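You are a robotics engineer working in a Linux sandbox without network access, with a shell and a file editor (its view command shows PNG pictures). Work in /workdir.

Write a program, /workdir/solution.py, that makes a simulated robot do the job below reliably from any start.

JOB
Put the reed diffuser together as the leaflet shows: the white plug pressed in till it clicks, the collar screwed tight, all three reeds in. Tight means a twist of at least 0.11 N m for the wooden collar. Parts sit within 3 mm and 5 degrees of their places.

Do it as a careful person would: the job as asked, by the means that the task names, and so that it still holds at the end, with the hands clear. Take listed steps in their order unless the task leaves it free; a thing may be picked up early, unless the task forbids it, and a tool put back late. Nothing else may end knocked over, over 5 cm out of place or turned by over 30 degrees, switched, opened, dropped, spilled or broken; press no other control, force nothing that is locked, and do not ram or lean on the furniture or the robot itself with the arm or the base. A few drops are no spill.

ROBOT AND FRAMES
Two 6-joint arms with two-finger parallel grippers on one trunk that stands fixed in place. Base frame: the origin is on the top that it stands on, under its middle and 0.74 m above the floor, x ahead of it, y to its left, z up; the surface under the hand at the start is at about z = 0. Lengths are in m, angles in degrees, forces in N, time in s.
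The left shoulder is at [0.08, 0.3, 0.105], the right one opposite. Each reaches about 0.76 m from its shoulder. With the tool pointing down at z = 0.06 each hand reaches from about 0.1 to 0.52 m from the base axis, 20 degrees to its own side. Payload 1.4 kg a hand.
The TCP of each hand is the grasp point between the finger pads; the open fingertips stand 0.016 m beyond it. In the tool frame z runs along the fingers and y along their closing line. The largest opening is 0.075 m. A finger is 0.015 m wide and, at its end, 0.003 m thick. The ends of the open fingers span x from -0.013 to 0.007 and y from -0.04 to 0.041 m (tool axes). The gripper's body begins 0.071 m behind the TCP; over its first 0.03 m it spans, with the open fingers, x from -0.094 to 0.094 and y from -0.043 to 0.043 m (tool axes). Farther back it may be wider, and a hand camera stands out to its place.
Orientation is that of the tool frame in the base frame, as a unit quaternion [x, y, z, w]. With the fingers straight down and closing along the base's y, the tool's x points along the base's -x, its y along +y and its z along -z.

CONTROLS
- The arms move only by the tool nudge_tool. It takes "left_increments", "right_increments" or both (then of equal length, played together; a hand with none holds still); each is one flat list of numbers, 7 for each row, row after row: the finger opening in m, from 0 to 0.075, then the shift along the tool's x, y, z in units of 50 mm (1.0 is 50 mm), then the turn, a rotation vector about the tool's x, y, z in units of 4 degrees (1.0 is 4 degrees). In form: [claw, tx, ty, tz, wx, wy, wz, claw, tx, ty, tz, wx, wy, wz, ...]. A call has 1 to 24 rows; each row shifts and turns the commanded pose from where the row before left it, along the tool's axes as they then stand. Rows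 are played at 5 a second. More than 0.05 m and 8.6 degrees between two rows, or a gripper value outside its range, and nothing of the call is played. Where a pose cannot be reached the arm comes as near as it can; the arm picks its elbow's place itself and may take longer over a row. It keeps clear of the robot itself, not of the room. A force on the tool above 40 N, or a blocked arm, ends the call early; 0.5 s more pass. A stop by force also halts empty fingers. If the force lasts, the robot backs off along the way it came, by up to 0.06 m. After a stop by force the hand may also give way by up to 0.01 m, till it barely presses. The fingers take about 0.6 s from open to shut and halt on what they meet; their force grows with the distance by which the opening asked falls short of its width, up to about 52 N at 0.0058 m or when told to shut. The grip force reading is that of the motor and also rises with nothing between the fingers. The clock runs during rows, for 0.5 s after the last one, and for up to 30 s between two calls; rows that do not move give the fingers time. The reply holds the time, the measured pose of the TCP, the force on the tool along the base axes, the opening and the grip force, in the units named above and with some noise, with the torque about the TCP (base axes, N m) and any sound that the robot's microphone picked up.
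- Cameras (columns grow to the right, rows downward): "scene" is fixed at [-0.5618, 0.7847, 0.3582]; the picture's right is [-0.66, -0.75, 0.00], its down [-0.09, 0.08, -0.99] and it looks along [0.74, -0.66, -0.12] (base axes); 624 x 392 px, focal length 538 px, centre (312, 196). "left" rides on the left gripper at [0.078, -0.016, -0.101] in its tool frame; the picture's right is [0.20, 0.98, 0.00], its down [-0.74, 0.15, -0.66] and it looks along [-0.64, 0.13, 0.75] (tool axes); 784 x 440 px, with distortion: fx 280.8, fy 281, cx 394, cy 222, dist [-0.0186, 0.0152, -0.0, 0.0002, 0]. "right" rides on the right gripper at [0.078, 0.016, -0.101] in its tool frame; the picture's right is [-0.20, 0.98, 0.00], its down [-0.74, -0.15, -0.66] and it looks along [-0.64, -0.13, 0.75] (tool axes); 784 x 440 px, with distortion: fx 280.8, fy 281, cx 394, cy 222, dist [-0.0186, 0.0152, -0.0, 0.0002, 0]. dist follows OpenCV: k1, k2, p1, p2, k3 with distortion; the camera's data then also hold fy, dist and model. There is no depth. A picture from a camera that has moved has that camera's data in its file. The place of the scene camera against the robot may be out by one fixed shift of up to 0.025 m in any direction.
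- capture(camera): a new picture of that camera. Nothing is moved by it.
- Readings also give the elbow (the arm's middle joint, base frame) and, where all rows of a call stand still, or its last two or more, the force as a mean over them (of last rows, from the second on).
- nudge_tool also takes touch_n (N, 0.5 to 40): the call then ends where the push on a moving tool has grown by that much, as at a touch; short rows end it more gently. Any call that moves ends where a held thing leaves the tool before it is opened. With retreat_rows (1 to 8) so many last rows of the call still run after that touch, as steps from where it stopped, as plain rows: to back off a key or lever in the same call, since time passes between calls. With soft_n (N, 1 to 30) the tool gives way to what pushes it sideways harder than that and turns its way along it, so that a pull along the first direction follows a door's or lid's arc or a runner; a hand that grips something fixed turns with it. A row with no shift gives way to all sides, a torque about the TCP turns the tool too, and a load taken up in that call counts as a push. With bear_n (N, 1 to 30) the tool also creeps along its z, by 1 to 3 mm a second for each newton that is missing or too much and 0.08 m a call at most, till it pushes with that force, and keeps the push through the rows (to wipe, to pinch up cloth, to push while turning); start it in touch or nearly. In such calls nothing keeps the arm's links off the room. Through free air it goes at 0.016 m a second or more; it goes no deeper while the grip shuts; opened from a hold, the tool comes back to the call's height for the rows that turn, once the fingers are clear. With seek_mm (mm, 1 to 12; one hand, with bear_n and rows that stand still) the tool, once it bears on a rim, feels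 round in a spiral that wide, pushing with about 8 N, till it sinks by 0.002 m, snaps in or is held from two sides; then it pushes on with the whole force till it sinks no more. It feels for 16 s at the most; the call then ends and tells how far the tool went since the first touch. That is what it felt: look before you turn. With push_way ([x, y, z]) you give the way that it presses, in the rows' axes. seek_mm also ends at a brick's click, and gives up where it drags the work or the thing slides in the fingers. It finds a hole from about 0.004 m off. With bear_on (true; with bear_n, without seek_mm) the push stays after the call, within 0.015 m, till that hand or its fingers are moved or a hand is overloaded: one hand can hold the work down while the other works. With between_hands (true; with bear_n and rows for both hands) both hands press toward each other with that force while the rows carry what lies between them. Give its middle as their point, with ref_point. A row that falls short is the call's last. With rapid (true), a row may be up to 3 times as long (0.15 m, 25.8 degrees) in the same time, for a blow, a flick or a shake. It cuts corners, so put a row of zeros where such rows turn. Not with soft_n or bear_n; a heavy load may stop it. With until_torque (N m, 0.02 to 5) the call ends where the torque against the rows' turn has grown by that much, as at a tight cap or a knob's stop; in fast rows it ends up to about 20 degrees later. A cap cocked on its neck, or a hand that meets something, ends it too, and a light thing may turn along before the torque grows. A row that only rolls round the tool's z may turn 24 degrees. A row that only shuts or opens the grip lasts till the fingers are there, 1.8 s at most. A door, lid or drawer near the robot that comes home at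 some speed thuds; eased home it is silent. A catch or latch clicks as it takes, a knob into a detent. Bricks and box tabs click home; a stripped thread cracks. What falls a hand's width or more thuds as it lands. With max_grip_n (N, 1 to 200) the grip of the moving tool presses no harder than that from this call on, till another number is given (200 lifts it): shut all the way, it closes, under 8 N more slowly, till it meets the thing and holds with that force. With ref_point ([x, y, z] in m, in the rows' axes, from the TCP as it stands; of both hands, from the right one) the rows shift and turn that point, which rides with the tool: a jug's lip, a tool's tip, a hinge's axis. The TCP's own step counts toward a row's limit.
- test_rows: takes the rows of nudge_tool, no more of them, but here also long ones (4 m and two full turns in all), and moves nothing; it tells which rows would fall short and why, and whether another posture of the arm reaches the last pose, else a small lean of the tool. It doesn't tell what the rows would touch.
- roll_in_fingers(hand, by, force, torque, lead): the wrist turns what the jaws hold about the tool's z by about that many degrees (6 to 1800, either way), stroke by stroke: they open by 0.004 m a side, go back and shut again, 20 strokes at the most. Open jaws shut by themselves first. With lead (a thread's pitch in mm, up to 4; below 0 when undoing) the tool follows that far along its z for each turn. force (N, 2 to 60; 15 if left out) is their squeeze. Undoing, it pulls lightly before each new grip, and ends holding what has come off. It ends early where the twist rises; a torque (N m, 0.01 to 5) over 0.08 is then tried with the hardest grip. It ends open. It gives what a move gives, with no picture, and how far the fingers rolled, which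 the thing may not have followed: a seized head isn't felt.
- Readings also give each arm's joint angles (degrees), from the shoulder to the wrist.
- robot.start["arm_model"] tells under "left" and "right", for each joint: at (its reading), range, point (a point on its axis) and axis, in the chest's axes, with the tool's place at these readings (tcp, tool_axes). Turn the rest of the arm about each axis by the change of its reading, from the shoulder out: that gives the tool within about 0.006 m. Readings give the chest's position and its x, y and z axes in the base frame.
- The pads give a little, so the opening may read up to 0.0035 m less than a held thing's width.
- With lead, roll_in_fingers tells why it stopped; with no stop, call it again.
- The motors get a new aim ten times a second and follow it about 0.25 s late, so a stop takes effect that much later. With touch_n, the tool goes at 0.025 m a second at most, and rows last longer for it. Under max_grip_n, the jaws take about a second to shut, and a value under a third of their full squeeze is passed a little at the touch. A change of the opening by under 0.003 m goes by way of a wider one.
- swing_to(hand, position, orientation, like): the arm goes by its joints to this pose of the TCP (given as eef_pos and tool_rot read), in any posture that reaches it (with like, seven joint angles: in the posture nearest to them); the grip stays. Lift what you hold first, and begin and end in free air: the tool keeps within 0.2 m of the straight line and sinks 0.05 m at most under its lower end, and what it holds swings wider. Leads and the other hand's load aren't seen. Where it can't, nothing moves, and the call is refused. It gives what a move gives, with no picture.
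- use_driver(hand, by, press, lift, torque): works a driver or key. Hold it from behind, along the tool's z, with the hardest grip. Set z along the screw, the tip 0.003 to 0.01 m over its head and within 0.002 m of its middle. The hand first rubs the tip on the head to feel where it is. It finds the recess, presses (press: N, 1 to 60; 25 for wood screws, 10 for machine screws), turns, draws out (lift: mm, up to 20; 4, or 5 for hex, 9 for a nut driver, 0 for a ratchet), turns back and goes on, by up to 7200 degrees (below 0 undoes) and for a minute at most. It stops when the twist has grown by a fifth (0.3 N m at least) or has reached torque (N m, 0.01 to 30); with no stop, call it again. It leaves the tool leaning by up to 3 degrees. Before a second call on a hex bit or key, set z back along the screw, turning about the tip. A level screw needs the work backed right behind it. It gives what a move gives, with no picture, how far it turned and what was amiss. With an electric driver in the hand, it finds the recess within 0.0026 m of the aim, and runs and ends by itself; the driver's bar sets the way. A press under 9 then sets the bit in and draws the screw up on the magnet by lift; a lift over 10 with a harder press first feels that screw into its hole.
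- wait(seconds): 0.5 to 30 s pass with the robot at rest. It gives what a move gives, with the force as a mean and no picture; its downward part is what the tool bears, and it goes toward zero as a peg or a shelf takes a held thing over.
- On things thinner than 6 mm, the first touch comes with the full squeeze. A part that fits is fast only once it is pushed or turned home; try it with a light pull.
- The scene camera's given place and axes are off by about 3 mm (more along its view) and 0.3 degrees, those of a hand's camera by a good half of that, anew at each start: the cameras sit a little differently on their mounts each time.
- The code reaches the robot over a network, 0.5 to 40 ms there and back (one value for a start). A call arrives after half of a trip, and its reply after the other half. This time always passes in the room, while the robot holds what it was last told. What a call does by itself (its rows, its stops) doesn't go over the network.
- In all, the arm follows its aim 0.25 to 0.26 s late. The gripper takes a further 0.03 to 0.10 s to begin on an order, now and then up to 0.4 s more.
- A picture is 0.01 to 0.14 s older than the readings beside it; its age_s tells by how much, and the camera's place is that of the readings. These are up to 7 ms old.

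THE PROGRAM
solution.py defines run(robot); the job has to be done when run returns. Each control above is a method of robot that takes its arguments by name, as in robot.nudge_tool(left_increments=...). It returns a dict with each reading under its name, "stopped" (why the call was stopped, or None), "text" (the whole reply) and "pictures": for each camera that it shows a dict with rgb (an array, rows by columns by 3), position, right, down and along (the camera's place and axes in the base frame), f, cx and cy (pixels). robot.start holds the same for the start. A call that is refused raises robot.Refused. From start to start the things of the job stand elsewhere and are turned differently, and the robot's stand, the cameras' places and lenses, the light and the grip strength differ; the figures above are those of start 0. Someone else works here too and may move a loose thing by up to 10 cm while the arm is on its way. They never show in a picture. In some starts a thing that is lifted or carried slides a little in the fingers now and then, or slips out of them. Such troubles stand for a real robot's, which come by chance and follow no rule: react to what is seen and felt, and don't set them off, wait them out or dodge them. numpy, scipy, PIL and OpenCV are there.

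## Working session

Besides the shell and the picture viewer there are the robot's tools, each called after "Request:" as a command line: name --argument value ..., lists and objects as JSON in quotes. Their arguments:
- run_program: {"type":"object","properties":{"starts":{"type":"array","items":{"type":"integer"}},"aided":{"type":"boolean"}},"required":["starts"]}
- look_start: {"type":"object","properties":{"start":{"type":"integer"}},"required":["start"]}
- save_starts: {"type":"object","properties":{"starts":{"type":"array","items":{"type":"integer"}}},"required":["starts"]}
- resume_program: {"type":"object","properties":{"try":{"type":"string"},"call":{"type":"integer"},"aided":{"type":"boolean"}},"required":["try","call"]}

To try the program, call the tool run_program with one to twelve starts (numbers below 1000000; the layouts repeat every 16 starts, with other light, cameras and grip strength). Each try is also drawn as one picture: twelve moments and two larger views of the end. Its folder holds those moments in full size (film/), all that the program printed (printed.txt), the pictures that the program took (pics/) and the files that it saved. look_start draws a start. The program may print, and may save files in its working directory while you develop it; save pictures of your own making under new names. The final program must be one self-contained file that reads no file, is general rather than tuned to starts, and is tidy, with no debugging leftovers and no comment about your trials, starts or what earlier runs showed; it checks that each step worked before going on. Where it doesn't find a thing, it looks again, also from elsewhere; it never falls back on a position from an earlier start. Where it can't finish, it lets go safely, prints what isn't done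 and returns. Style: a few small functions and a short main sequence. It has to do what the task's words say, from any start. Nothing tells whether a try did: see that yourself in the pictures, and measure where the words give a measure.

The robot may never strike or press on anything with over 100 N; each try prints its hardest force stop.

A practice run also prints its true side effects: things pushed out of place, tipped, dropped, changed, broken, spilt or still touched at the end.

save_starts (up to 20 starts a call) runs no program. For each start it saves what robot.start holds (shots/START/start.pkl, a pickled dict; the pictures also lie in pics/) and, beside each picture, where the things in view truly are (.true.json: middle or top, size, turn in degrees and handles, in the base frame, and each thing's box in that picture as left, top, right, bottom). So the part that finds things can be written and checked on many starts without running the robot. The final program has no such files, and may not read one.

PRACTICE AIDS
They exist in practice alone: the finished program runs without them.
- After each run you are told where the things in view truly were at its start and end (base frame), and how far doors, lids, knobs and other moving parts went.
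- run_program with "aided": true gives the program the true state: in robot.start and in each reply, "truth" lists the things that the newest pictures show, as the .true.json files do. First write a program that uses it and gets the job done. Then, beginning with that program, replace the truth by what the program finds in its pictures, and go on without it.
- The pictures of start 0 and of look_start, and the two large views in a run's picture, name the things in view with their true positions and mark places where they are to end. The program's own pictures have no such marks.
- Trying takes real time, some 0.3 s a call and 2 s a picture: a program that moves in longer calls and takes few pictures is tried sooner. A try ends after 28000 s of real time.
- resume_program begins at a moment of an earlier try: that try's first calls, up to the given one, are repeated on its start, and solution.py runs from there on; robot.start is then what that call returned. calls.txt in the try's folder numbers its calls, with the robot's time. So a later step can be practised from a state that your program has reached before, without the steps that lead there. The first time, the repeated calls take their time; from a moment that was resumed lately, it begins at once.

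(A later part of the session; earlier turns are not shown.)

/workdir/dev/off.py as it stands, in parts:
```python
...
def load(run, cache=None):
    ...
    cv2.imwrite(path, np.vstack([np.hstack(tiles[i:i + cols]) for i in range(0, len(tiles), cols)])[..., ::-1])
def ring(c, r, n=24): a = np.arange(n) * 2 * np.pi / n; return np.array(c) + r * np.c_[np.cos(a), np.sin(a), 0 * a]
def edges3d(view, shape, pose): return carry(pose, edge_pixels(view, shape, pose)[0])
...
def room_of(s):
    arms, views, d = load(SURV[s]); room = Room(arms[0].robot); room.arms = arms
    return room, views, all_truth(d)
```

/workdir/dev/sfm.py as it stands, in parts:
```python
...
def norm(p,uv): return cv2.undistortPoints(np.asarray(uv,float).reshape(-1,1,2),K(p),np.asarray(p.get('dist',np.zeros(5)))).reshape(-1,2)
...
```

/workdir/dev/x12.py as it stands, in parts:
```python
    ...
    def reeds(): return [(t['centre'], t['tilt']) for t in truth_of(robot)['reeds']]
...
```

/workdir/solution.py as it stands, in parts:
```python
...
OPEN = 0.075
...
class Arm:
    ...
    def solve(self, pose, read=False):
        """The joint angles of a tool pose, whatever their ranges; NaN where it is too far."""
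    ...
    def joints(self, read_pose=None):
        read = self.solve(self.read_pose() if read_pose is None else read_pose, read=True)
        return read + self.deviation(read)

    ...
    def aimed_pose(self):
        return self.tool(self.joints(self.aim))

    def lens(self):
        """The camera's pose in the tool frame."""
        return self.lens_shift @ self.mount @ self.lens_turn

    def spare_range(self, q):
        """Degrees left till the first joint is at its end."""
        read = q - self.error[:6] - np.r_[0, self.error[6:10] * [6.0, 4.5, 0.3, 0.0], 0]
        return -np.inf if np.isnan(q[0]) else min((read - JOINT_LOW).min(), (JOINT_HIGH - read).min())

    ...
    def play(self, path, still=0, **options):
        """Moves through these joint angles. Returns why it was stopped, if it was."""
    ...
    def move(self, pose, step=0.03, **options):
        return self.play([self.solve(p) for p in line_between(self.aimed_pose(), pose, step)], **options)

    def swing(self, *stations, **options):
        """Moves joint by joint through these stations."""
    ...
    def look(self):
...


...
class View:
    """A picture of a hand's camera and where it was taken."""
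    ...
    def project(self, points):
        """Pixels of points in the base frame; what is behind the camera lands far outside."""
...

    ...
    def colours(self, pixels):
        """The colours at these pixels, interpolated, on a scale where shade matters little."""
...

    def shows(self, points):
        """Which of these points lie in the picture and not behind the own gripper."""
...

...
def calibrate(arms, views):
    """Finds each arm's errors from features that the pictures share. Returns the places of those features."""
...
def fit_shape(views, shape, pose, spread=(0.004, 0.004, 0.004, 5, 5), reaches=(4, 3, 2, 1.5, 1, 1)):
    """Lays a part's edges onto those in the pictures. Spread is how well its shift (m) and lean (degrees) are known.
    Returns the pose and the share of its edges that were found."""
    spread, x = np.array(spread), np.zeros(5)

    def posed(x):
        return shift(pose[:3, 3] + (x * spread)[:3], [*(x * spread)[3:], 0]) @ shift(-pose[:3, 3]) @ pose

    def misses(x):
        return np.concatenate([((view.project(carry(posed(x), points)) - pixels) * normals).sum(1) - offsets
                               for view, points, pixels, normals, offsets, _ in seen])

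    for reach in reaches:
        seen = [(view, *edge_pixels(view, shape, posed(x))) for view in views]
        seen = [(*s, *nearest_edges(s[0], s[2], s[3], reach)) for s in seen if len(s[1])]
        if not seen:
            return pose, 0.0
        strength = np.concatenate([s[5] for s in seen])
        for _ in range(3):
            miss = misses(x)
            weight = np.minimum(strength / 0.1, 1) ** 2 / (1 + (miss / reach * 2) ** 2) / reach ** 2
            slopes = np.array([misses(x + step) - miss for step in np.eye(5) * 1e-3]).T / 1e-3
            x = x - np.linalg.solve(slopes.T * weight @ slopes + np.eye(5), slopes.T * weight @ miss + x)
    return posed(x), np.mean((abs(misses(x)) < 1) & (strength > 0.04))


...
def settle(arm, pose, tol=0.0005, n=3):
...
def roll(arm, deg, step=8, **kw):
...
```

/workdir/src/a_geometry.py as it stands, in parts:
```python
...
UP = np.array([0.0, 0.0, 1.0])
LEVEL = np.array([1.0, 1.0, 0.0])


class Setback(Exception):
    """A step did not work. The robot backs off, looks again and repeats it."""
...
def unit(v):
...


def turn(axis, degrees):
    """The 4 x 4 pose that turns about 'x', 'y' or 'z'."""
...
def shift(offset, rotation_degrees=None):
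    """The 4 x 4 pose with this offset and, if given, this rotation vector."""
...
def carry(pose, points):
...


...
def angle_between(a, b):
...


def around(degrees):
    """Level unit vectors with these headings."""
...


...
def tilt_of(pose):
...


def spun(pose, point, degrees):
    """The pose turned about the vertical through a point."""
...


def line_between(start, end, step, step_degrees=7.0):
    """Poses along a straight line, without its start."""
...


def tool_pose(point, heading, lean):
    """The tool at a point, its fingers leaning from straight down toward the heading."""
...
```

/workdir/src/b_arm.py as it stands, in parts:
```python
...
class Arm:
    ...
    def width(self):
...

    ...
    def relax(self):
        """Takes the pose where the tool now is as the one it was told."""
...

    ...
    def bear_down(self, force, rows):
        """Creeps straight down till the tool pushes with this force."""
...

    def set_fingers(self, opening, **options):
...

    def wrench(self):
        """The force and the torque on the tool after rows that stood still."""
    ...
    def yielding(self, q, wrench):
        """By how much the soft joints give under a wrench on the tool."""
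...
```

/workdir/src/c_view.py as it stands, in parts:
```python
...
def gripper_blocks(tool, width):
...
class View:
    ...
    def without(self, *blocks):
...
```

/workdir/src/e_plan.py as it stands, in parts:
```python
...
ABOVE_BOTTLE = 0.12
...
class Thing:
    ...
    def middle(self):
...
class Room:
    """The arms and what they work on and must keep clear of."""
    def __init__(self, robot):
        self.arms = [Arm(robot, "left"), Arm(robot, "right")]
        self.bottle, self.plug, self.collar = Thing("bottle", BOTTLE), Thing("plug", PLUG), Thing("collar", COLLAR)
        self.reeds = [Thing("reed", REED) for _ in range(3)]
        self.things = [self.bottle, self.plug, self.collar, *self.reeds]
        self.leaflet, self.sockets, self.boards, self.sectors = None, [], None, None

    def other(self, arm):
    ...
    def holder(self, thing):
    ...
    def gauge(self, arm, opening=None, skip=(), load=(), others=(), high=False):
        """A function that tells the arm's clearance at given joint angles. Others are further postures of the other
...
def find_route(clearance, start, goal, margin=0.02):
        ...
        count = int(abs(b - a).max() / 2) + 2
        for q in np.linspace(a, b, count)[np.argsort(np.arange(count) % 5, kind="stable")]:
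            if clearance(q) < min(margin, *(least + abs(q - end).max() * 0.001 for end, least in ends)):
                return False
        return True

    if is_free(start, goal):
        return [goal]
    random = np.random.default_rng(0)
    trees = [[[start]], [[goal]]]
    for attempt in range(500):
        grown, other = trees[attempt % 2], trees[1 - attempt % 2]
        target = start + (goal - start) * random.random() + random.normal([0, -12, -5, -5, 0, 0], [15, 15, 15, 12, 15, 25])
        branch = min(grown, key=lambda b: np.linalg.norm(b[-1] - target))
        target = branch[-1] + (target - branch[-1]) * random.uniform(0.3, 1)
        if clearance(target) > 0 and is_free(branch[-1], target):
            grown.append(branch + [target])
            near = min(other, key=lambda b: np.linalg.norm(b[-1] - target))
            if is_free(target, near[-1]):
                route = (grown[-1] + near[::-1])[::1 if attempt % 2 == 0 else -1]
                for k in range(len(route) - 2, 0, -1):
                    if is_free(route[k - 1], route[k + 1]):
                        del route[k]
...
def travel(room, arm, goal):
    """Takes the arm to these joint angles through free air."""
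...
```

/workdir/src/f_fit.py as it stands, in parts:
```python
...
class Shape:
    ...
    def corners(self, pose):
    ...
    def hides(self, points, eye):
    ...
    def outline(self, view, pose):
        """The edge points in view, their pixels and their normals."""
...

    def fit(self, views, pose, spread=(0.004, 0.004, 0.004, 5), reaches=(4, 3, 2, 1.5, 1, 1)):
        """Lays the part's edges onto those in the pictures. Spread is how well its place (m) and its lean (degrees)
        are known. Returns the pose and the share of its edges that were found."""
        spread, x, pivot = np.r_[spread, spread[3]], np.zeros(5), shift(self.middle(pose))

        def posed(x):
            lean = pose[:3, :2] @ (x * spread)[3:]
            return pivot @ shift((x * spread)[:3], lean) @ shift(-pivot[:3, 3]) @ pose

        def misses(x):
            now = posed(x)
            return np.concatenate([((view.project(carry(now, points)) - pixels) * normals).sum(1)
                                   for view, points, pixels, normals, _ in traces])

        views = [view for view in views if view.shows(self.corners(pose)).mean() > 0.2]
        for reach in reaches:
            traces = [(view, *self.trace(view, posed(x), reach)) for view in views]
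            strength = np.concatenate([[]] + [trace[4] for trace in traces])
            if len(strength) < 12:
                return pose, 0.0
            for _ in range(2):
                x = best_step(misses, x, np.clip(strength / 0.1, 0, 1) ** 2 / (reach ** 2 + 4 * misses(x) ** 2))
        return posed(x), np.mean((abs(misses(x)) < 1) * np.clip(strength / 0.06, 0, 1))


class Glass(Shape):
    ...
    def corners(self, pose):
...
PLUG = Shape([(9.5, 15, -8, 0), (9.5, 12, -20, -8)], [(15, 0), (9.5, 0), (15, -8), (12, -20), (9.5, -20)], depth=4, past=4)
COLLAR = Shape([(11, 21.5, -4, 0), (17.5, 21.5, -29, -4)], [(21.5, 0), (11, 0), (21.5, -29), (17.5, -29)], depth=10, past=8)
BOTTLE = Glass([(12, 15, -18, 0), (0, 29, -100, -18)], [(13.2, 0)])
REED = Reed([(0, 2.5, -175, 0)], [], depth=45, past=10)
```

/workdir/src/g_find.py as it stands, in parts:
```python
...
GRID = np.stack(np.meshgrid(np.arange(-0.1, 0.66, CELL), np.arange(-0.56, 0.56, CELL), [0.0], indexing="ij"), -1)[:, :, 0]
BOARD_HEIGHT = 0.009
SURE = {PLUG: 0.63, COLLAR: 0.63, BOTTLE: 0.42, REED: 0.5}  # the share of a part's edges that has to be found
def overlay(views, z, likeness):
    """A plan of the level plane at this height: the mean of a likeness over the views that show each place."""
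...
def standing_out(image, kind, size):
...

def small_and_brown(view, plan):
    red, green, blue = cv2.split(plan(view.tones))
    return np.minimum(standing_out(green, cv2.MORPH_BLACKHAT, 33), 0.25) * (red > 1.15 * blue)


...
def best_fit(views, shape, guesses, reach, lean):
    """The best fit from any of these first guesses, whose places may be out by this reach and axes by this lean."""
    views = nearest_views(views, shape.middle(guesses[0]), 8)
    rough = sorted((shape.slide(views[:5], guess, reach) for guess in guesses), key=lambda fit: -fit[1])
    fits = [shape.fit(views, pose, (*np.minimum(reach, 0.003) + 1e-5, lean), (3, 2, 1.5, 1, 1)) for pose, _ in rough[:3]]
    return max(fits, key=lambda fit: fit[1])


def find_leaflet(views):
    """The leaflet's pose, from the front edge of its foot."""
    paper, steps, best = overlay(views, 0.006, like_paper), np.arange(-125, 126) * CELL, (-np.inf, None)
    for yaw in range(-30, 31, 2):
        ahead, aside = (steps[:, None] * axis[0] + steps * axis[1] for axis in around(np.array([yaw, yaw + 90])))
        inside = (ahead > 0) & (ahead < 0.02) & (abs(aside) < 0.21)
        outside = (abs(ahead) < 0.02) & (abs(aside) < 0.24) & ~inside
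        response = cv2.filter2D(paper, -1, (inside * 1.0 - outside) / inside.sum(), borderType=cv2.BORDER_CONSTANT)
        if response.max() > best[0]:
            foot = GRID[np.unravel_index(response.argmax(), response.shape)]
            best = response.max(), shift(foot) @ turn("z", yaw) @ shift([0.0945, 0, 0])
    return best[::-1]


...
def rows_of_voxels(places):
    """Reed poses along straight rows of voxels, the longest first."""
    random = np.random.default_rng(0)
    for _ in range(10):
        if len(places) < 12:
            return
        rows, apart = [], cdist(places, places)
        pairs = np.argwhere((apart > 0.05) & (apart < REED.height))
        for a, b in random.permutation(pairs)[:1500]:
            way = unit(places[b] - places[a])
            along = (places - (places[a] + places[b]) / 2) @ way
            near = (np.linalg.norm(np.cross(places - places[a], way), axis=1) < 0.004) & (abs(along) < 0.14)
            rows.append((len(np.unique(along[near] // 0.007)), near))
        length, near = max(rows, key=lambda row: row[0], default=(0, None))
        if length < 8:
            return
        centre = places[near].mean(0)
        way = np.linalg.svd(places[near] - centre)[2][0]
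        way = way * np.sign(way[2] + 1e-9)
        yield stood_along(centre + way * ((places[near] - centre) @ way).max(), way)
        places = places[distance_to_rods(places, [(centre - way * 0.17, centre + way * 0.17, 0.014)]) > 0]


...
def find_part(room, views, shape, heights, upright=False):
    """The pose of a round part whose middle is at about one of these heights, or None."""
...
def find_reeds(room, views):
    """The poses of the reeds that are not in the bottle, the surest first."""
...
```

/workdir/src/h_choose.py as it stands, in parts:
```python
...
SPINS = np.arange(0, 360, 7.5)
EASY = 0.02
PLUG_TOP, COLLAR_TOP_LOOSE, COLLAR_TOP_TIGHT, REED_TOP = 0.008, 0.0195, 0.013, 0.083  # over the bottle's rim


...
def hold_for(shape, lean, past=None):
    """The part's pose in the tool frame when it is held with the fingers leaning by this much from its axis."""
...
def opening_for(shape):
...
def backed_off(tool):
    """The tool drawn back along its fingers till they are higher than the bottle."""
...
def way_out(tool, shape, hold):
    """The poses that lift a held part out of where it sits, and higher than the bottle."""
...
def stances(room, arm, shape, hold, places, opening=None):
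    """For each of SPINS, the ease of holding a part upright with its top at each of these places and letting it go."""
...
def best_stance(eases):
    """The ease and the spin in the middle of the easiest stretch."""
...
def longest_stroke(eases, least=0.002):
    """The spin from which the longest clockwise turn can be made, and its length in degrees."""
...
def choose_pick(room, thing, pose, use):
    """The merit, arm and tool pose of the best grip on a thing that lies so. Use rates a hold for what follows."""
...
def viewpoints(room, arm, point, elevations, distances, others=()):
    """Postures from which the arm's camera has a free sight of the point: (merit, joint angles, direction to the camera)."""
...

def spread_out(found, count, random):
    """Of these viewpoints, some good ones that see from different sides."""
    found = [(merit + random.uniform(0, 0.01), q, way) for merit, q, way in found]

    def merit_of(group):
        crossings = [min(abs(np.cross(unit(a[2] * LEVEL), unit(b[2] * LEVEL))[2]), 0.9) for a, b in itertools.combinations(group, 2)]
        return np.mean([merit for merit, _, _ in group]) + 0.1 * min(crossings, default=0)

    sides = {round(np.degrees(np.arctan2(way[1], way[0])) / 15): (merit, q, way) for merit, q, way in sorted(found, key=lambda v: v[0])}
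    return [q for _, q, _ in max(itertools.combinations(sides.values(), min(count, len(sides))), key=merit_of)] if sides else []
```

```bash
cd /workdir && python - <<'E'
p='src/g_find.py'; s=open(p).read()
a=s.index('def small_and_brown'); b=s.index('def ring(')
s=s[:a]+'''def blueness(view, plan):
    """Blue against red, where the table has 1."""
    red, _, blue = cv2.split(plan(view.tones))
    ratio, table = blue / (red + 0.01), (red > 0.45) & (GRID[..., 0] > 0) & (GRID[..., 0] < 0.42)
    return ratio / np.percentile(ratio[table], 35) if table.sum() > 100 else 0 * ratio


def small_and_brown(view, plan):
    return np.minimum(standing_out(plan(view.tones[..., 1]), cv2.MORPH_BLACKHAT, 33), 0.25) * (blueness(view, plan) < 1.27)


def thin_and_dark(view, plan):
    return plan(np.minimum(standing_out(view.tones.mean(2), cv2.MORPH_BLACKHAT, 5), 0.1))


def like_paper(view, plan):
    return (abs(blueness(view, plan) - 1.35) < 0.17) & (plan(view.tones[..., 0]) > 0.5)


def like_board(view, plan):
    return (blueness(view, plan) > 1.52) & (plan(view.tones[..., 2]) > 0.35)


'''+s[b:]
s=s.replace("(*np.minimum(reach, 0.003) + 1e-5, lean)","(*np.minimum(reach, 0.003) + 1e-5, *np.broadcast_to(lean, 2))")
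open(p,'w').write(s)
p='src/f_fit.py'; s=open(p).read()
s=s.replace("def fit(self, views, pose, spread=(0.004, 0.004, 0.004, 5), reaches=(4, 3, 2, 1.5, 1, 1)):","def fit(self, views, pose, spread, reaches=(3, 2, 1.5, 1, 1)):")
s=s.replace("np.r_[spread, spread[3]], np.zeros(5)","np.array(spread), np.zeros(5)")
open(p,'w').write(s)
p='src/g_find.py'; s=open(p).read()
s=s.replace(", (3, 2, 1.5, 1, 1)) for pose, _ in rough[:3]]",") for pose, _ in rough[:3]]")
open(p,'w').write(s)
p='src/h_choose.py'; s=open(p).read()
s=s.replace("PLUG_TOP, COLLAR_TOP_LOOSE, COLLAR_TOP_TIGHT, REED_TOP = 0.008, 0.0195, 0.013, 0.083  # over the bottle's rim\n","")
s=s.replace("def spread_out(found, count, random):","def spread_out(found, count):").replace("merit + random.uniform(0, 0.01)","merit + RANDOM.uniform(0, 0.01)")
open(p,'w').write(s)
p='src/a_geometry.py'; s=open(p).read()
s=s.replace("LEVEL = np.array([1.0, 1.0, 0.0])\n","LEVEL = np.array([1.0, 1.0, 0.0])\nRANDOM = np.random.default_rng(0)\n")
open(p,'w').write(s)
for p in ('src/e_plan.py','src/g_find.py'):
    s=open(p).read(); s=s.replace("    random = np.random.default_rng(0)\n","").replace("random.random()","RANDOM.random()").replace(" random.normal"," RANDOM.normal").replace("random.uniform","RANDOM.uniform").replace("in random.permutation","in RANDOM.permutation"); open(p,'w').write(s)
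E
cat > src/i_look.py <<'E'


# ---------------------------------------------------------------- looking

RIM_TOP, PLUG_TOP, COLLAR_TOP_LOOSE, COLLAR_TOP, REED_TOP = 0.1, 0.108, 0.1195, 0.113, 0.183
SECTOR_RADIUS = 0.0058
PARK = np.array([-10.0, -25, 85, 80, 90, 0])
SURVEY = np.array([[-15.0, -29, 99, 77, 80, -102], [-5, -10, 83, 83, 92, -108], [53, -25, 115, 74, 130, -108],
                   [55, -6, 74, 80, 97, -93], [57, -16, 92, 78, 74, -13], [34, -3, 81, 82, 58, 67],
                   [39, -1, 90, 76, 62, 99], [35, 16, 41, 83, 51, 101], [-24, -30, 102, 76, 71, 48]])


class Stuck(Exception):
    """The job cannot be finished."""


def get_bearings(room):
    """Lifts the hands, looks the table over from above, calibrates the arms and finds everything."""
    views = [View(arm, arm.robot.start["pictures"][arm.side]) for arm in room.arms]
    for arm in room.arms:
        start = arm.pose()[:3, 3]
        arm.move(tool_pose(start + UP * 0.03, 0, 10), tool_pose(start * LEVEL + [-0.01, 0, 0.27], 0, 35), step=0.03)
        arm.swing(PARK)
    for arm in room.arms:
        for q in SURVEY:
            arm.swing(q)
            views.append(arm.look())
        arm.swing(PARK)
    calibrate(room.arms, views)
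    room.leaflet, room.boards = find_leaflet(views), overlay(views, BOARD_HEIGHT, like_board) > 0.4
    missed = [thing for thing in (room.plug, room.collar, room.bottle, room.reeds[0]) if not locate(room, thing, views)]
    for thing in missed:
        search(room, thing, views)


def look_from(room, arm, postures):
    """The views from those of these postures that the arm can get to."""
    views, postures = [], list(postures)
    while postures:
        postures.sort(key=lambda q: abs(q - arm.joints()).sum())
        if room.gauge(arm, OPEN)(goal := postures.pop(0)) > 0.01:
            arm.opening = OPEN
            travel(room, arm, goal)
            views.append(arm.look())
    return views


def look_with_free_hands(room, postures_for):
    views = []
    for arm in room.arms:
        if not arm.held:
            views += look_from(room, arm, postures_for(arm))
            travel(room, arm, PARK)
    return views


def look_around(room, point):
    count = 4 if any(arm.held for arm in room.arms) else 3
    return look_with_free_hands(room, lambda arm: spread_out(viewpoints(room, arm, point, (30, 80), (0.26, 0.33, 0.42)), count))


def search(room, thing, views=()):
    """Looks for a thing near its last place, then over the whole table, then into the table's corners."""
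    places = [] if thing.pose is None else [thing.middle() * LEVEL + UP * 0.04]
    places += [None, [0.2, 0.4, 0], [0.2, -0.4, 0], [0.1, 0, 0], [0.42, 0.2, 0], [0.42, -0.2, 0]]
    for place in places:
        views = [*views, *(look_with_free_hands(room, lambda arm: SURVEY) if place is None else look_around(room, np.array(place)))]
        if locate(room, thing, views):
            return
    raise Stuck(f"the {thing.name} cannot be found")


def locate(room, thing, views):
    """Notes where a thing is, if these views show it."""
    if thing is room.bottle:
        return locate_bottle(room, views)
    if thing.shape is REED:
        loose, found = [reed for reed in room.reeds if not reed.fitted], find_reeds(room, views)
        for reed, pose in zip(loose, found if len(found) >= len(loose) else ()):
            reed.pose = pose
            if tilt_of(pose) < 10:
                room.sockets.append((carry(pose, -UP * 0.185), carry(pose, -UP * 0.145), 0.009))
        return len(found) >= len(loose)
    pose = find_part(room, views, thing.shape, (thing.shape.height * 0.75, 0.115))
    thing.pose = thing.pose if pose is None else pose
    return pose is not None


def locate_bottle(room, views):
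    """The bottle is told by its head, or by the next part if that has fallen onto it."""
    head = room.head()
    top = {BOTTLE: RIM_TOP, PLUG: PLUG_TOP, COLLAR: COLLAR_TOP + 0.002}[head.shape]
    pose = find_part(room, views, head.shape, [head.shape.middle(shift(UP * top))[2]], upright=True)
    if pose is not None:
        note_head(room, pose)
    elif head is not room.collar:
        shape = PLUG if head is room.bottle else COLLAR
        pose = find_part(room, views, shape, [0.115])
        if pose is not None:
            note_head(room, shift(shape.middle(pose) * LEVEL + UP * top))
    return pose is not None


def note_head(room, pose):
    """Notes where the bottle's head is, and with it all that is fitted."""
    head = room.head()
    moved = LEVEL * (pose[:3, 3] - head.pose[:3, 3]) if head.pose is not None else 0
    for thing in room.things:
        if thing.fitted and thing is not head:
            thing.pose = shift(moved) @ thing.pose
    room.bottle.pose = shift(pose[:3, 3] * LEVEL + UP * RIM_TOP)
    head.pose = shift(pose[:3, 3])


def fitted_reeds(room):
    return [REED.corners(reed.pose) for reed in room.reeds if reed.fitted]


def align_on_head(room, views, hidden=()):
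    """Finds the bottle's head anew and turns each view till it shows the head exactly there."""
    head, aligned = room.head(), []
    clear = [view.without(*hidden, *fitted_reeds(room)) for view in views]
    pose, quality = best_fit(clear, head.shape, [head.pose], (0.008, 0.008, 0.003), 0.1)
    for view, part in zip(views, clear):
        seen, own_quality = head.shape.fit([part], pose, (0.002, 0.002, 0.001, 0.1, 0.1))
        if own_quality > SURE[head.shape] - 0.1 and len(head.shape.outline(part, seen)[0]) >= 24:
            view = copy.copy(view)
            twist = np.degrees(np.cross(unit(seen[:3, 3] - view.origin), unit(pose[:3, 3] - view.origin)))
            view.pose = shift(view.origin, twist) @ shift(-view.origin) @ view.pose
            aligned.append(view)
    ways = [unit(view.origin - pose[:3, 3]) for view in aligned]
    if quality < SURE[head.shape] - 0.1 or not any(20 < angle_between(a, b) < 160 for a, b in itertools.combinations(ways, 2)):
        raise Setback("the bottle is not seen where it was")
    note_head(room, pose)
    return aligned


def inspect(room):
    """Close views of the bottle's head from above and from several sides."""
    point = room.head().pose[:3, 3] + UP * 0.01
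    return align_on_head(room, look_with_free_hands(room, lambda arm: spread_out(viewpoints(room, arm, point, (48, 75), (0.17, 0.21, 0.26, 0.33)), 2)))


def rib_heading(room, views):
    """The heading of one of the plug's three ribs, which show light through the collar's hole."""
    pose = room.collar.pose
    points = (around(np.arange(0, 360, 2))[:, None] * np.arange(0.002, 0.0086, 0.0005)[:, None] - UP * (COLLAR_TOP - PLUG_TOP + 0.003)).reshape(-1, 3)
    total, count = 0.0, 0.01
    for view in views:
        shown = view.without(*fitted_reeds(room)).shows(carry(pose, points)) & ~COLLAR.hides(points, view.origin - pose[:3, 3])
        light = view.colours(view.project(carry(pose, points))).min(-1)
        total, count = total + shown * (light - (light * shown).sum() / (shown.sum() + 0.01)), count + shown
    light = total.reshape(3, 60, -1).sum((0, 2)) / np.reshape(count, (3, 60, -1)).sum((0, 2))
    ridge = sum(np.roll(light, step) for step in range(-3, 4)) / 7 - (np.roll(light, 12) + np.roll(light, -12)) / 2
    return 2.0 * ridge.argmax()


def reed_shows(views, top):
    """How clearly a reed stands out of the collar there, in the view that shows it least."""
    line, clearness = top - UP * np.arange(0.004, 0.05, 0.003)[:, None], []
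    for view in views:
        shown = line[view.shows(line)]
        aside = unit(np.cross(UP, top - view.origin)) * np.array([-0.0012, 0, 0.0012])[:, None, None]
        if len(shown) > 5:
            clearness.append((view.colours(view.project(shown + aside)).max(-1) < 0.42).mean(1).max())
    return min(clearness, default=0.0)


def free_sectors(room):
    """Looks into the collar, notes the reeds in it and returns the level offsets of the sectors that have none."""
    views = inspect(room)
    offsets = SECTOR_RADIUS * around(rib_heading(room, views) + np.array([60, 180, 300]))
    tops = room.collar.pose[:3, 3] * LEVEL + UP * REED_TOP + offsets
    taken = np.array([reed_shows(views, top) > 0.7 for top in tops])
    room.reeds.sort(key=lambda reed: (bool(room.holder(reed)), not reed.fitted, np.linalg.norm(reed.middle() - room.bottle.middle())))
    for reed, top in itertools.zip_longest(room.reeds, tops[taken]):
        reed.fitted = top is not None
        reed.pose = shift(top) if reed.fitted else reed.pose
    return offsets[~taken]
E
cat > src/j_hand.py <<'E'


# ---------------------------------------------------------------- taking, lining up and letting go

CARRY_GRIP, FULL_GRIP = 45, 200


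def is_between_fingers(arm, shape):
    return -0.0036 < arm.width() - 2 * shape.radius < 0.002 and arm.width() > 0.001


def sight(arm, thing):
    """Sets the thing's pose right by a picture of the hand's own camera."""
    view = arm.look()
    reach = (0.002,) * 3 if thing.shape is REED else (0.008, 0.008, 0.0005)
    pose, quality = best_fit([view], thing.shape, [thing.pose], reach, 1)
    if quality < SURE[thing.shape] - 0.1:
        raise Setback(f"the {thing.name} is not seen where it was")
    thing.pose = pose


def reach_for(room, arm, thing, tool):
    """Brings the open fingers round a thing, looking at it on the way."""
    grip = np.linalg.inv(thing.pose) @ tool
    arm.opening = opening_for(thing.shape)
    travel(room, arm, arm.solve(backed_off(tool)))
    for back in (0.04, 0.0):
        sight(arm, thing)
        arm.settle(thing.pose @ grip @ shift(-UP * back))


def grip(arm, thing, force):
    sight(arm, thing)
    arm.set_fingers(0.0, max_grip_n=force)
    if not is_between_fingers(arm, thing.shape):
        raise Setback(f"the fingers missed the {thing.name}")
    hold = np.linalg.inv(arm.pose()) @ thing.pose
    twist = np.degrees(np.cross(hold[:3, 1], [0, np.sign(hold[1, 1]), 0]))
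    held_at = carry(hold, -UP * thing.shape.depth)
    return shift(held_at * [1, 0, 1], twist) @ shift(-held_at) @ hold


def fetch(room, thing, use):
    """Takes a thing with a grip that suits its use and lifts it. Returns the arm."""
    if arm := room.holder(thing):
        return arm
    _, arm, tool = choose_pick(room, thing, thing.pose, use)
    if arm is None:
        raise Stuck(f"there is no grip that brings the {thing.name} to the bottle")
    reach_for(room, arm, thing, tool)
    arm.hold, arm.held = grip(arm, thing, CARRY_GRIP), thing
    arm.move(*way_out(arm.aimed_pose(), thing.shape, arm.hold), step=0.015)
    if not is_between_fingers(arm, thing.shape):
        raise Setback(f"the {thing.name} has slipped out")
    return arm


def let_go(arm, gap=0.016):
    """Takes the load off the hand and opens it."""
    if arm.held:
        arm.held.pose = arm.pose() @ arm.hold
    arm.held = None
    arm.set_fingers(min(arm.width() + gap, OPEN))
    arm.relax()


def rise(arm):
    """Draws the hand back from the work, as far as it can."""
    tool = arm.aimed_pose()
    stops = way_out(tool, arm.held.shape, arm.hold) if arm.held else [backed_off(tool)]
    path = [arm.solve(pose) for start, end in zip([tool, *stops], stops) for pose in line_between(start, end, 0.015)]
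    arm.play(list(itertools.takewhile(lambda q: arm.spare_range(q) > 1, path)))


def measure_hold(room, arm, lookouts):
    """Measures the held part against the bottle's head, with the own camera and that of the other hand."""
    shape, hand = arm.held.shape, gripper_blocks(arm.pose(), arm.width())
    views = [arm.look()] + [view.without(*hand) for view in look_from(room, room.other(arm), lookouts)]
    if not is_between_fingers(arm, shape):
        raise Setback(f"the {arm.held.name} has slipped out")
    expected = arm.pose() @ arm.hold
    views = [view.without(*fitted_reeds(room)) for view in align_on_head(room, views, [shape.corners(expected)])]
    pivot = shift(-UP * shape.depth)
    for leans, reach in (([0], 0.003), ([-24, -16, -8, -4, 0, 4, 8, 16, 24], 0.008)):
        guesses = [expected @ pivot @ turn("y", lean) @ np.linalg.inv(pivot) for lean in leans]
        pose, quality = best_fit(views, shape, guesses, (reach,) * 3, (0.5, 3))
        if quality > SURE[shape] + (0.08 if len(leans) == 1 else -0.08):
            arm.hold = np.linalg.inv(arm.pose()) @ pose
            return
    raise Setback(f"the {arm.held.name} is not seen in the fingers")


def line_up(room, arm, spin, offsets):
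    """Brings the held part upright to the last but one of these offsets from the bottle's head, by way of the first."""
    shape = arm.held.shape

    def tool_at(offset):
        return shift(room.head().pose[:3, 3] + offset) @ turn("z", spin) @ np.linalg.inv(arm.hold)

    travel(room, arm, arm.solve(tool_at(offsets[0])))
    later = [arm.solve(tool) for tool in (*map(tool_at, offsets), backed_off(tool_at(offsets[-1])))]
    point = room.head().pose[:3, 3] + UP * (0.03 if shape is REED else 0.015)
    lookouts = spread_out(viewpoints(room, room.other(arm), point, (22, 45), (0.17, 0.21, 0.26, 0.33, 0.42), later), 2)
    for attempt in range(6):
        measure_hold(room, arm, lookouts)
        now, wanted = arm.pose() @ arm.hold, tool_at(offsets[-2]) @ arm.hold
        miss = carry(wanted, -UP * shape.height) - carry(now, -UP * shape.height)
        if np.linalg.norm(miss * [1, 1, 0.3]) < 0.0006 + 0.0001 * attempt and tilt_of(now) < (0.7 if shape is REED else 2) + 0.2 * attempt:
            return
        arm.settle(tool_at(offsets[-2] if np.linalg.norm(miss) < 0.008 or tilt_of(now) < 2 else offsets[0]), step=0.008)
    raise Setback(f"the {arm.held.name} does not come to rest over the bottle")


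def sink(arm, hold, force, lowest):
    """Lowers the held part till it bears with this force or is at its lowest. Returns the height of its top."""
    heights = [(arm.pose() @ hold)[2, 3]]
    while len(heights) < 12 and heights[-1] > lowest and (len(heights) < 3 or heights[-2] - heights[-1] > 0.0005):
        arm.bear_down(force, 8)
        arm.relax()
        heights.append((arm.pose() @ hold)[2, 3])
    return heights[-1]
E
cat > src/k_steps.py <<'E'


# ---------------------------------------------------------------- the steps of the leaflet

GAP = 0.024
TIGHT, TURN_STEP, SCREW_PUSH, PITCH = 0.13, 15.0, 25.0, 0.003


def fit_plug(room):
    """Sets the plug into the neck and presses till it clicks."""
    plug, offsets = room.plug, [UP * (PLUG.height + GAP), UP * (PLUG_TOP - RIM_TOP)]

    def stance(arm, hold):
        return best_stance(stances(room, arm, PLUG, hold, room.bottle.pose[:3, 3] + offsets))

    arm = fetch(room, plug, lambda arm, hold: stance(arm, hold)[0])
    line_up(room, arm, stance(arm, arm.hold)[1], offsets)
    arm.move(shift(-UP * (GAP - 0.004)) @ arm.aimed_pose(), step=0.006)
    home, arm.heard = room.bottle.pose[2, 3] + offsets[-1][2], ""
    for force in (6, 14, 24):
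        top = sink(arm, arm.hold, force, home - 0.004)
        if arm.heard or not home - 0.004 < top < home + 0.009:
            break
    if not arm.heard:
        raise Setback("the plug did not click in")
    let_go(arm)
    plug.fitted, plug.pose = True, shift(room.bottle.pose[:3, 3] + offsets[-1])
    rise(arm)
    park(room)


def check_plug(room):
    inspect(room)
    if abs(room.plug.pose[2, 3] - PLUG_TOP) > 0.0025:
        raise Stuck("the plug is not home")


def stroke(arm, hold, degrees, push):
    """Turns the gripped collar clockwise step by step. The hand pushes straight down and evens out every other force
    and torque, so the bottle stands flat and its grip on the table bears the twist. Returns the twist at each step."""
    arm.relax()
    start, twists = arm.aimed_pose(), []
    axis = carry(start @ hold, -UP * COLLAR.depth)
    asked = np.r_[UP * 0.6 * push, 0, 0, 0]
    for angle in [0, 0, *np.linspace(0, degrees, int(np.ceil(degrees / TURN_STEP)) + 1)]:
        tool = spun(start, axis, -angle)
        q = arm.solve(tool)
        arm.swing(q - arm.yielding(q, asked), still=4)
        miss = np.r_[UP * push, np.cross(axis - tool[:3, 3], UP * push)] - arm.wrench()
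        asked[:5] += 0.6 * miss[:5]
        twists += [-miss[5]] if angle else []
        if is_tight(twists):
            break
    arm.swing(arm.joints())
    return twists


def is_tight(twists):
    return len(twists) >= 3 and min(twists[-3:]) > TIGHT


def fit_collar(room):
    """Sets the collar onto the neck and turns it into the thread."""
    collar, offsets = room.collar, [UP * (COLLAR.height + GAP), UP * (COLLAR_TOP_LOOSE - PLUG_TOP)]

    def turning(arm, hold):
        return longest_stroke(stances(room, arm, COLLAR, hold, room.plug.pose[:3, 3] + offsets))

    arm = fetch(room, collar, lambda arm, hold: EASY * np.clip((turning(arm, hold)[1] - 20) / 60, 0, 1))
    spin, length = turning(arm, arm.hold)
    line_up(room, arm, spin, offsets)
    arm.move(shift(-UP * (GAP - 0.004)) @ arm.aimed_pose(), step=0.006)
    seat = room.plug.pose[2, 3] + offsets[-1][2]
    if not -0.008 < sink(arm, arm.hold, 6, seat - 0.008) - seat < 0.003:
        raise Setback("the collar did not come to rest on the thread")
    collar.fitted, collar.pose, hold, arm.held = True, arm.pose() @ arm.hold, arm.hold, None
    travel(room, room.other(arm), PARK)
    stroke(arm, hold, length, 10)
    note_head(room, arm.pose() @ hold)
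    let_go(arm)
    rise(arm)
    park(room)


def tighten_collar(room):
    """Screws the collar down stroke by stroke till it takes the bottle along."""
    collar, twists, options = room.collar, [], []
    for arm, lean in itertools.product(room.arms, range(0, 61, 10)):
        spin, length = longest_stroke(stances(room, arm, COLLAR, hold_for(COLLAR, lean), [collar.pose[:3, 3]], opening_for(COLLAR)))
        options.append((length - abs(lean - 15) * 1.5, length, spin, lean, arm))
    _, length, spin, lean, arm = max(options, key=lambda option: option[0])
    if length < 30:
        raise Stuck("there is no room to turn the collar")
    first = turn("z", spin) @ np.linalg.inv(hold_for(COLLAR, lean))
    reach_for(room, arm, collar, shift(collar.pose[:3, 3]) @ first)
    while len(twists) * TURN_STEP < 1600:
        hold = grip(arm, collar, FULL_GRIP)
        twists += stroke(arm, hold, length, SCREW_PUSH)
        note_head(room, arm.pose() @ hold)
        let_go(arm, 0.022)
        if is_tight(twists):
            break
        arm.move(*(collar.pose @ turn("z", -back) @ first for back in np.arange(length - SPINS[1], -1, -SPINS[1])))
    rise(arm)
    park(room)
    inspect(room)
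    if not is_tight(twists) or collar.pose[2, 3] > COLLAR_TOP + 0.002:
        raise Setback("the collar is not tight")


def put_in_reed(room, reed, sector):
    """Lowers a reed into a sector of the plug till the fingers are just over the other reeds, and lets it slide home."""
    tips = [sector + unit(sector) * 0.03 + UP * 0.014, sector + UP * 0.005, sector - UP * 0.038]
    offsets = np.array(tips) + UP * REED.height

    def stance(arm, hold):
        return best_stance(stances(room, arm, REED, hold, room.collar.pose[:3, 3] + offsets))

    arm = fetch(room, reed, lambda arm, hold: stance(arm, hold)[0])
    line_up(room, arm, stance(arm, arm.hold)[1], offsets)
    start = arm.aimed_pose()
    for depth in (0.018, 0.043):
        arm.move(shift(-UP * depth) @ start, step=0.004, still=3)
        if arm.wrench()[2] > 7:
            raise Setback("the reed stands on the plug")
    let_go(arm, 0.01)
    reed.fitted, reed.pose = True, shift((room.collar.pose[:3, 3] + sector) * LEVEL + UP * REED_TOP)
    rise(arm)
    park(room)


def put_in_reeds(room):
    while len(free := free_sectors(room)):
        loose = [reed for reed in room.reeds if not reed.fitted]
        room.at_work = min(loose, key=lambda reed: (not room.holder(reed), np.linalg.norm(reed.middle() - room.bottle.middle())))
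        put_in_reed(room, room.at_work, free[0])
E
cat > src/m_main.py <<'E'


# ---------------------------------------------------------------- the job

def park(room):
    for arm in sorted(room.arms, key=lambda arm: -arm.pose()[2, 3]):
        if abs(arm.joints() - PARK).max() > 3:
            travel(room, arm, PARK)


def back_off(room):
    """Takes the hands away from the work. What they still carry stays in them."""
    for arm in room.arms:
        arm.reply = arm.robot.wait(seconds=0.5)
        arm.relax()
        if arm.opening == 0 and not (arm.held and is_between_fingers(arm, arm.held.shape)):
            let_go(arm)
        if arm.pose()[2, 3] < ABOVE_BOTTLE + 0.02 or arm.held:
            rise(arm)
    park(room)


def insist(room, step, thing):
    """Does a step. After a setback it backs off, finds the bottle and the thing at work anew and tries again."""
    room.at_work = thing
    for attempt in range(8):
        try:
            if attempt:
                back_off(room)
                search(room, room.bottle)
                if not room.at_work.fitted and not room.holder(room.at_work):
                    search(room, room.at_work)
            return step(room)
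        except Setback as setback:
            print(f"{step.__name__}: {setback}")
    raise Stuck("it failed too often")


def run(robot):
    room = Room(robot)
    steps = [(fit_plug, room.plug), (check_plug, room.plug), (fit_collar, room.collar), (tighten_collar, room.collar), (put_in_reeds, room.reeds[0])]
    try:
        get_bearings(room)
        while steps:
            insist(room, *steps[0])
            steps.pop(0)
        print("The diffuser is put together.")
    except (Stuck, Setback) as trouble:
        print(f"Not done: {', '.join(step.__name__ for step, _ in steps)}, as {trouble}.")
E
sed -i 's/    return best\[::-1\]/    return best[1]/' src/g_find.py
sed -i 's/self.leaflet, self.sockets, self.boards, self.sectors = None, \[\], None, None/self.leaflet, self.sockets, self.boards, self.at_work = None, [], None, None/' src/e_plan.py
cat > build.sh <<'E'
#!/bin/bash
cd /workdir; cat src/[a-y]_*.py "$@" > solution.py; python -c "import ast,sys; ast.parse(open('solution.py').read())"
E
cat > /tmp/t3.py <<'E'
exec(open('/workdir/dev/off.py').read())
for s in range(int(sys.argv[1]),16,2):
    room, views, T = room_of(s)
    room.leaflet, poses, room.boards = pickle.load(open(f'/workdir/dev/room_{s}.pkl','rb'))
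    L = find_leaflet(views); B = overlay(views, .009, like_board) > .4
    for t, P in zip(room.things, poses): t.pose = P
    b = room.bottle.pose[:3,3]; line=f'{s:2d} L{np.linalg.norm(L[:3,3]-room.leaflet[:3,3]):.3f} B{B.sum()*4e-6/.0225:.1f} {b[:2].round(2)}'; t0=time.time()
    def show(th, use):
        m, arm, tool = choose_pick(room, th, th.pose, use)
        if arm is None: return ' NONE', None, None
        H = np.linalg.inv(tool) @ th.pose
        return f' {arm.side[0]}{angle_between(-H[:3,2], UP):.0f} {m*1000:.1f}', arm, H
    def watch(arm, H, spin, offs, z):
        q = arm.solve(shift(b+offs[0]) @ turn('z',spin) @ np.linalg.inv(H)); old = arm.joints; arm.joints = lambda *a: q
        later=[arm.solve(shift(b+o) @ turn('z',spin) @ np.linalg.inv(H)) for o in offs]
        f = viewpoints(room, room.other(arm), b+UP*z, (22,45), (0.17, 0.21, 0.26, 0.33, 0.42), later); arm.joints = old
        qs = spread_out(f, 2); E = [(room.other(arm).tool(q) @ room.other(arm).lens())[:3,3]-b for q in qs]
        return f" w{len(f)} {[int(np.linalg.norm(e)*100) for e in E]} {angle_between(E[0]*LEVEL,E[1]*LEVEL) if len(E)==2 else -1:.0f}"
    offs = np.array([UP*.044, UP*.008]); txt, arm, H = show(room.plug, lambda a,h: best_stance(stances(room,a,PLUG,h,b+offs))[0]); line += ' | P'+txt
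    if arm: line += watch(arm,H,best_stance(stances(room,arm,PLUG,H,b+offs))[1],offs,.015)
    room.plug.pose = shift(b+UP*.008)
    offs = np.array([UP*.061, UP*.0195]); txt, arm, H = show(room.collar, lambda a,h: EASY*np.clip((longest_stroke(stances(room,a,COLLAR,h,b+offs))[1]-20)/60,0,1)); line += ' | C'+txt
    if arm: line += watch(arm,H,longest_stroke(stances(room,arm,COLLAR,H,b+offs))[0],offs,.023)
    room.collar.pose = shift(b+UP*.013)
    o = max(((ln:=longest_stroke(stances(room,a,COLLAR,hold_for(COLLAR,l),[b+UP*.013],.067))[1]) - abs(l-15)*1.5, ln, l, a.side[0]) for a in room.arms for l in range(0,61,10)); line += f' | S {o[3]}{o[2]} {o[1]}'
    offs = np.array([[.036,0,.014],[.006,0,.005],[.006,0,-.038]])+UP*(.175+.013)
    for r in sorted(room.reeds, key=lambda r: np.linalg.norm(r.middle()-b)):
        txt, arm, H = show(r, lambda a,h: best_stance(stances(room,a,REED,h,b+offs))[0]); line += ' | R'+txt
        if arm: w = watch(arm,H,best_stance(stances(room,arm,REED,H,b+offs))[1],offs,.043)
        r.pose = shift(b*LEVEL+[-.003,.005,.183])
    print(line, w, [len(viewpoints(room,a,b+UP*.023,(48,75),(0.17, 0.21, 0.26, 0.33))) for a in room.arms], round(time.time()-t0), flush=True)
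E
export OMP_NUM_THREADS=1 OPENBLAS_NUM_THREADS=1; python /tmp/t3.py 0 > /tmp/o0 & python /tmp/t3.py 1 > /tmp/o1; wait; sort -n -s /tmp/o0 /tmp/o1
```

```text
 0 L0.000 B0.6 [ 0.25 -0.04] | P r30 9.0 w16 [33, 26] 97 | C l20 9.7 w4 [34, 34] 30 | S r20 150.0 | R l40 8.2 | R l50 7.0 | R l60 6.6  w15 [35, 28] 68 [34, 39] 27
 1 L0.000 B0.4 [0.27 0.02] | P l20 9.7 w20 [33, 33] 67 | C l30 8.8 w8 [34, 43] 46 | S l30 150.0 | R l40 8.2 | R l40 7.1 | R l50 6.9  w17 [35, 28] 82 [31, 22] 26
 2 L0.002 B0.6 [ 0.2  -0.02] | P l20 9.8 w8 [33, 33] 61 | C l10 9.7 w5 [34, 34] 31 | S l20 150.0 | R l40 8.2 | R l50 6.8 | R l50 6.8  w10 [35, 28] 61 [46, 19] 27
 3 L0.002 B0.8 [0.42 0.12] | P l20 9.7 w14 [33, 42] 30 | C l20 9.7 w14 [43, 34] 45 | S l30 127.5 | R l40 8.2 | R l40 7.2 | R l50 6.9  w19 [44, 35] 53 [20, 0] 24
 4 L0.000 B0.9 [0.32 0.06] | P l20 9.2 w20 [33, 33] 53 | C r40 4.1 w44 [27, 27] 67 | S l20 150.0 | R l30 8.9 | R l40 7.2 | R l40 7.1  w13 [35, 28] 68 [48, 3] 23
 5 L0.002 B0.5 [ 0.36 -0.01] | P l30 8.9 w26 [33, 33] 68 | C l20 9.7 w14 [34, 43] 53 | S l40 135.0 | R l40 8.2 | R l40 6.9 | R l50 6.8  w15 [35, 28] 68 [9, 21] 26
 6 L0.002 B0.4 [0.39 0.09] | P l40 8.2 w19 [33, 26] 67 | C l30 8.8 w7 [34, 43] 60 | S l20 142.5 | R l40 8.2 | R l40 7.2 | R l40 7.2  w17 [35, 35] 45 [37, 0] 25
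 7 L0.000 B0.8 [ 0.31 -0.09] | P l30 7.5 w9 [33, 26] 83 | C r20 9.7 w23 [34, 34] 60 | S r20 120.0 | R l50 7.6 | R l60 6.6 | R r50 6.1  w12 [35, 35] 38 [2, 12] 22
 8 L0.002 B0.7 [ 0.09 -0.06] | P l30 5.3 w7 [33, 26] 68 | C l20 9.8 w1 [34] -1 | S r20 142.5 | R l40 8.2 | R l50 5.9 | R l70 5.5  w18 [28, 28] 61 [37, 43] 25
 9 L0.002 B0.7 [0.2  0.04] | P l20 9.8 w13 [33, 33] 68 | C l20 9.7 w8 [34, 43] 38 | S l20 150.0 | R l40 8.2 | R l50 6.7 | R l50 6.7  w15 [35, 28] 68 [45, 20] 27
10 L0.000 B0.2 [ 0.26 -0.05] | P l20 9.7 w12 [33, 33] 67 | C l20 8.9 w6 [34, 34] 37 | S r10 150.0 | R l40 8.2 | R l50 6.9 | R l70 5.9  w16 [35, 28] 67 [28, 47] 27
11 L0.000 B1.0 [0.29 0.04] | P l20 7.3 w22 [33, 33] 38 | C r20 9.7 w16 [34, 34] 61 | S l20 135.0 | R l40 8.2 | R l40 7.1 | R l50 6.8  w16 [28, 35] 67 [30, 17] 24
12 L0.000 B1.1 [0.13 0.15] | P r20 9.7 w0 [] -1 | C l10 9.2 w7 [34, 34] 31 | S l10 112.5 | R r40 8.1 | R l50 6.2 | R l50 6.1  w25 [28, 28] 49 [43, 7] 26
13 L0.000 B0.0 [ 0.19 -0.19] | P l30 8.9 w2 [26, 26] 15 | C l30 8.6 w0 [] -1 | S l40 120.0 | R l50 7.6 | R l70 5.9 | R r40 5.6  w15 [35, 35] 45 [0, 46] 22
14 L0.000 B0.9 [0.13 0.05] | P l20 8.2 w15 [33, 33] 68 | C l20 9.6 w6 [34, 34] 68 | S l10 150.0 | R l40 8.2 | R l40 6.6 | R l50 6.4  w21 [28, 28] 75 [41, 32] 25
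15 L0.002 B0.6 [ 0.24 -0.32] | P r20 9.5 w13 [33, 33] 22 | C r30 4.0 w11 [34, 34] 22 | S r20 120.0 | R r50 7.5 | R r40 6.7 | R r40 6.7  w4 [44, 44] 23 [0, 51] 21
```

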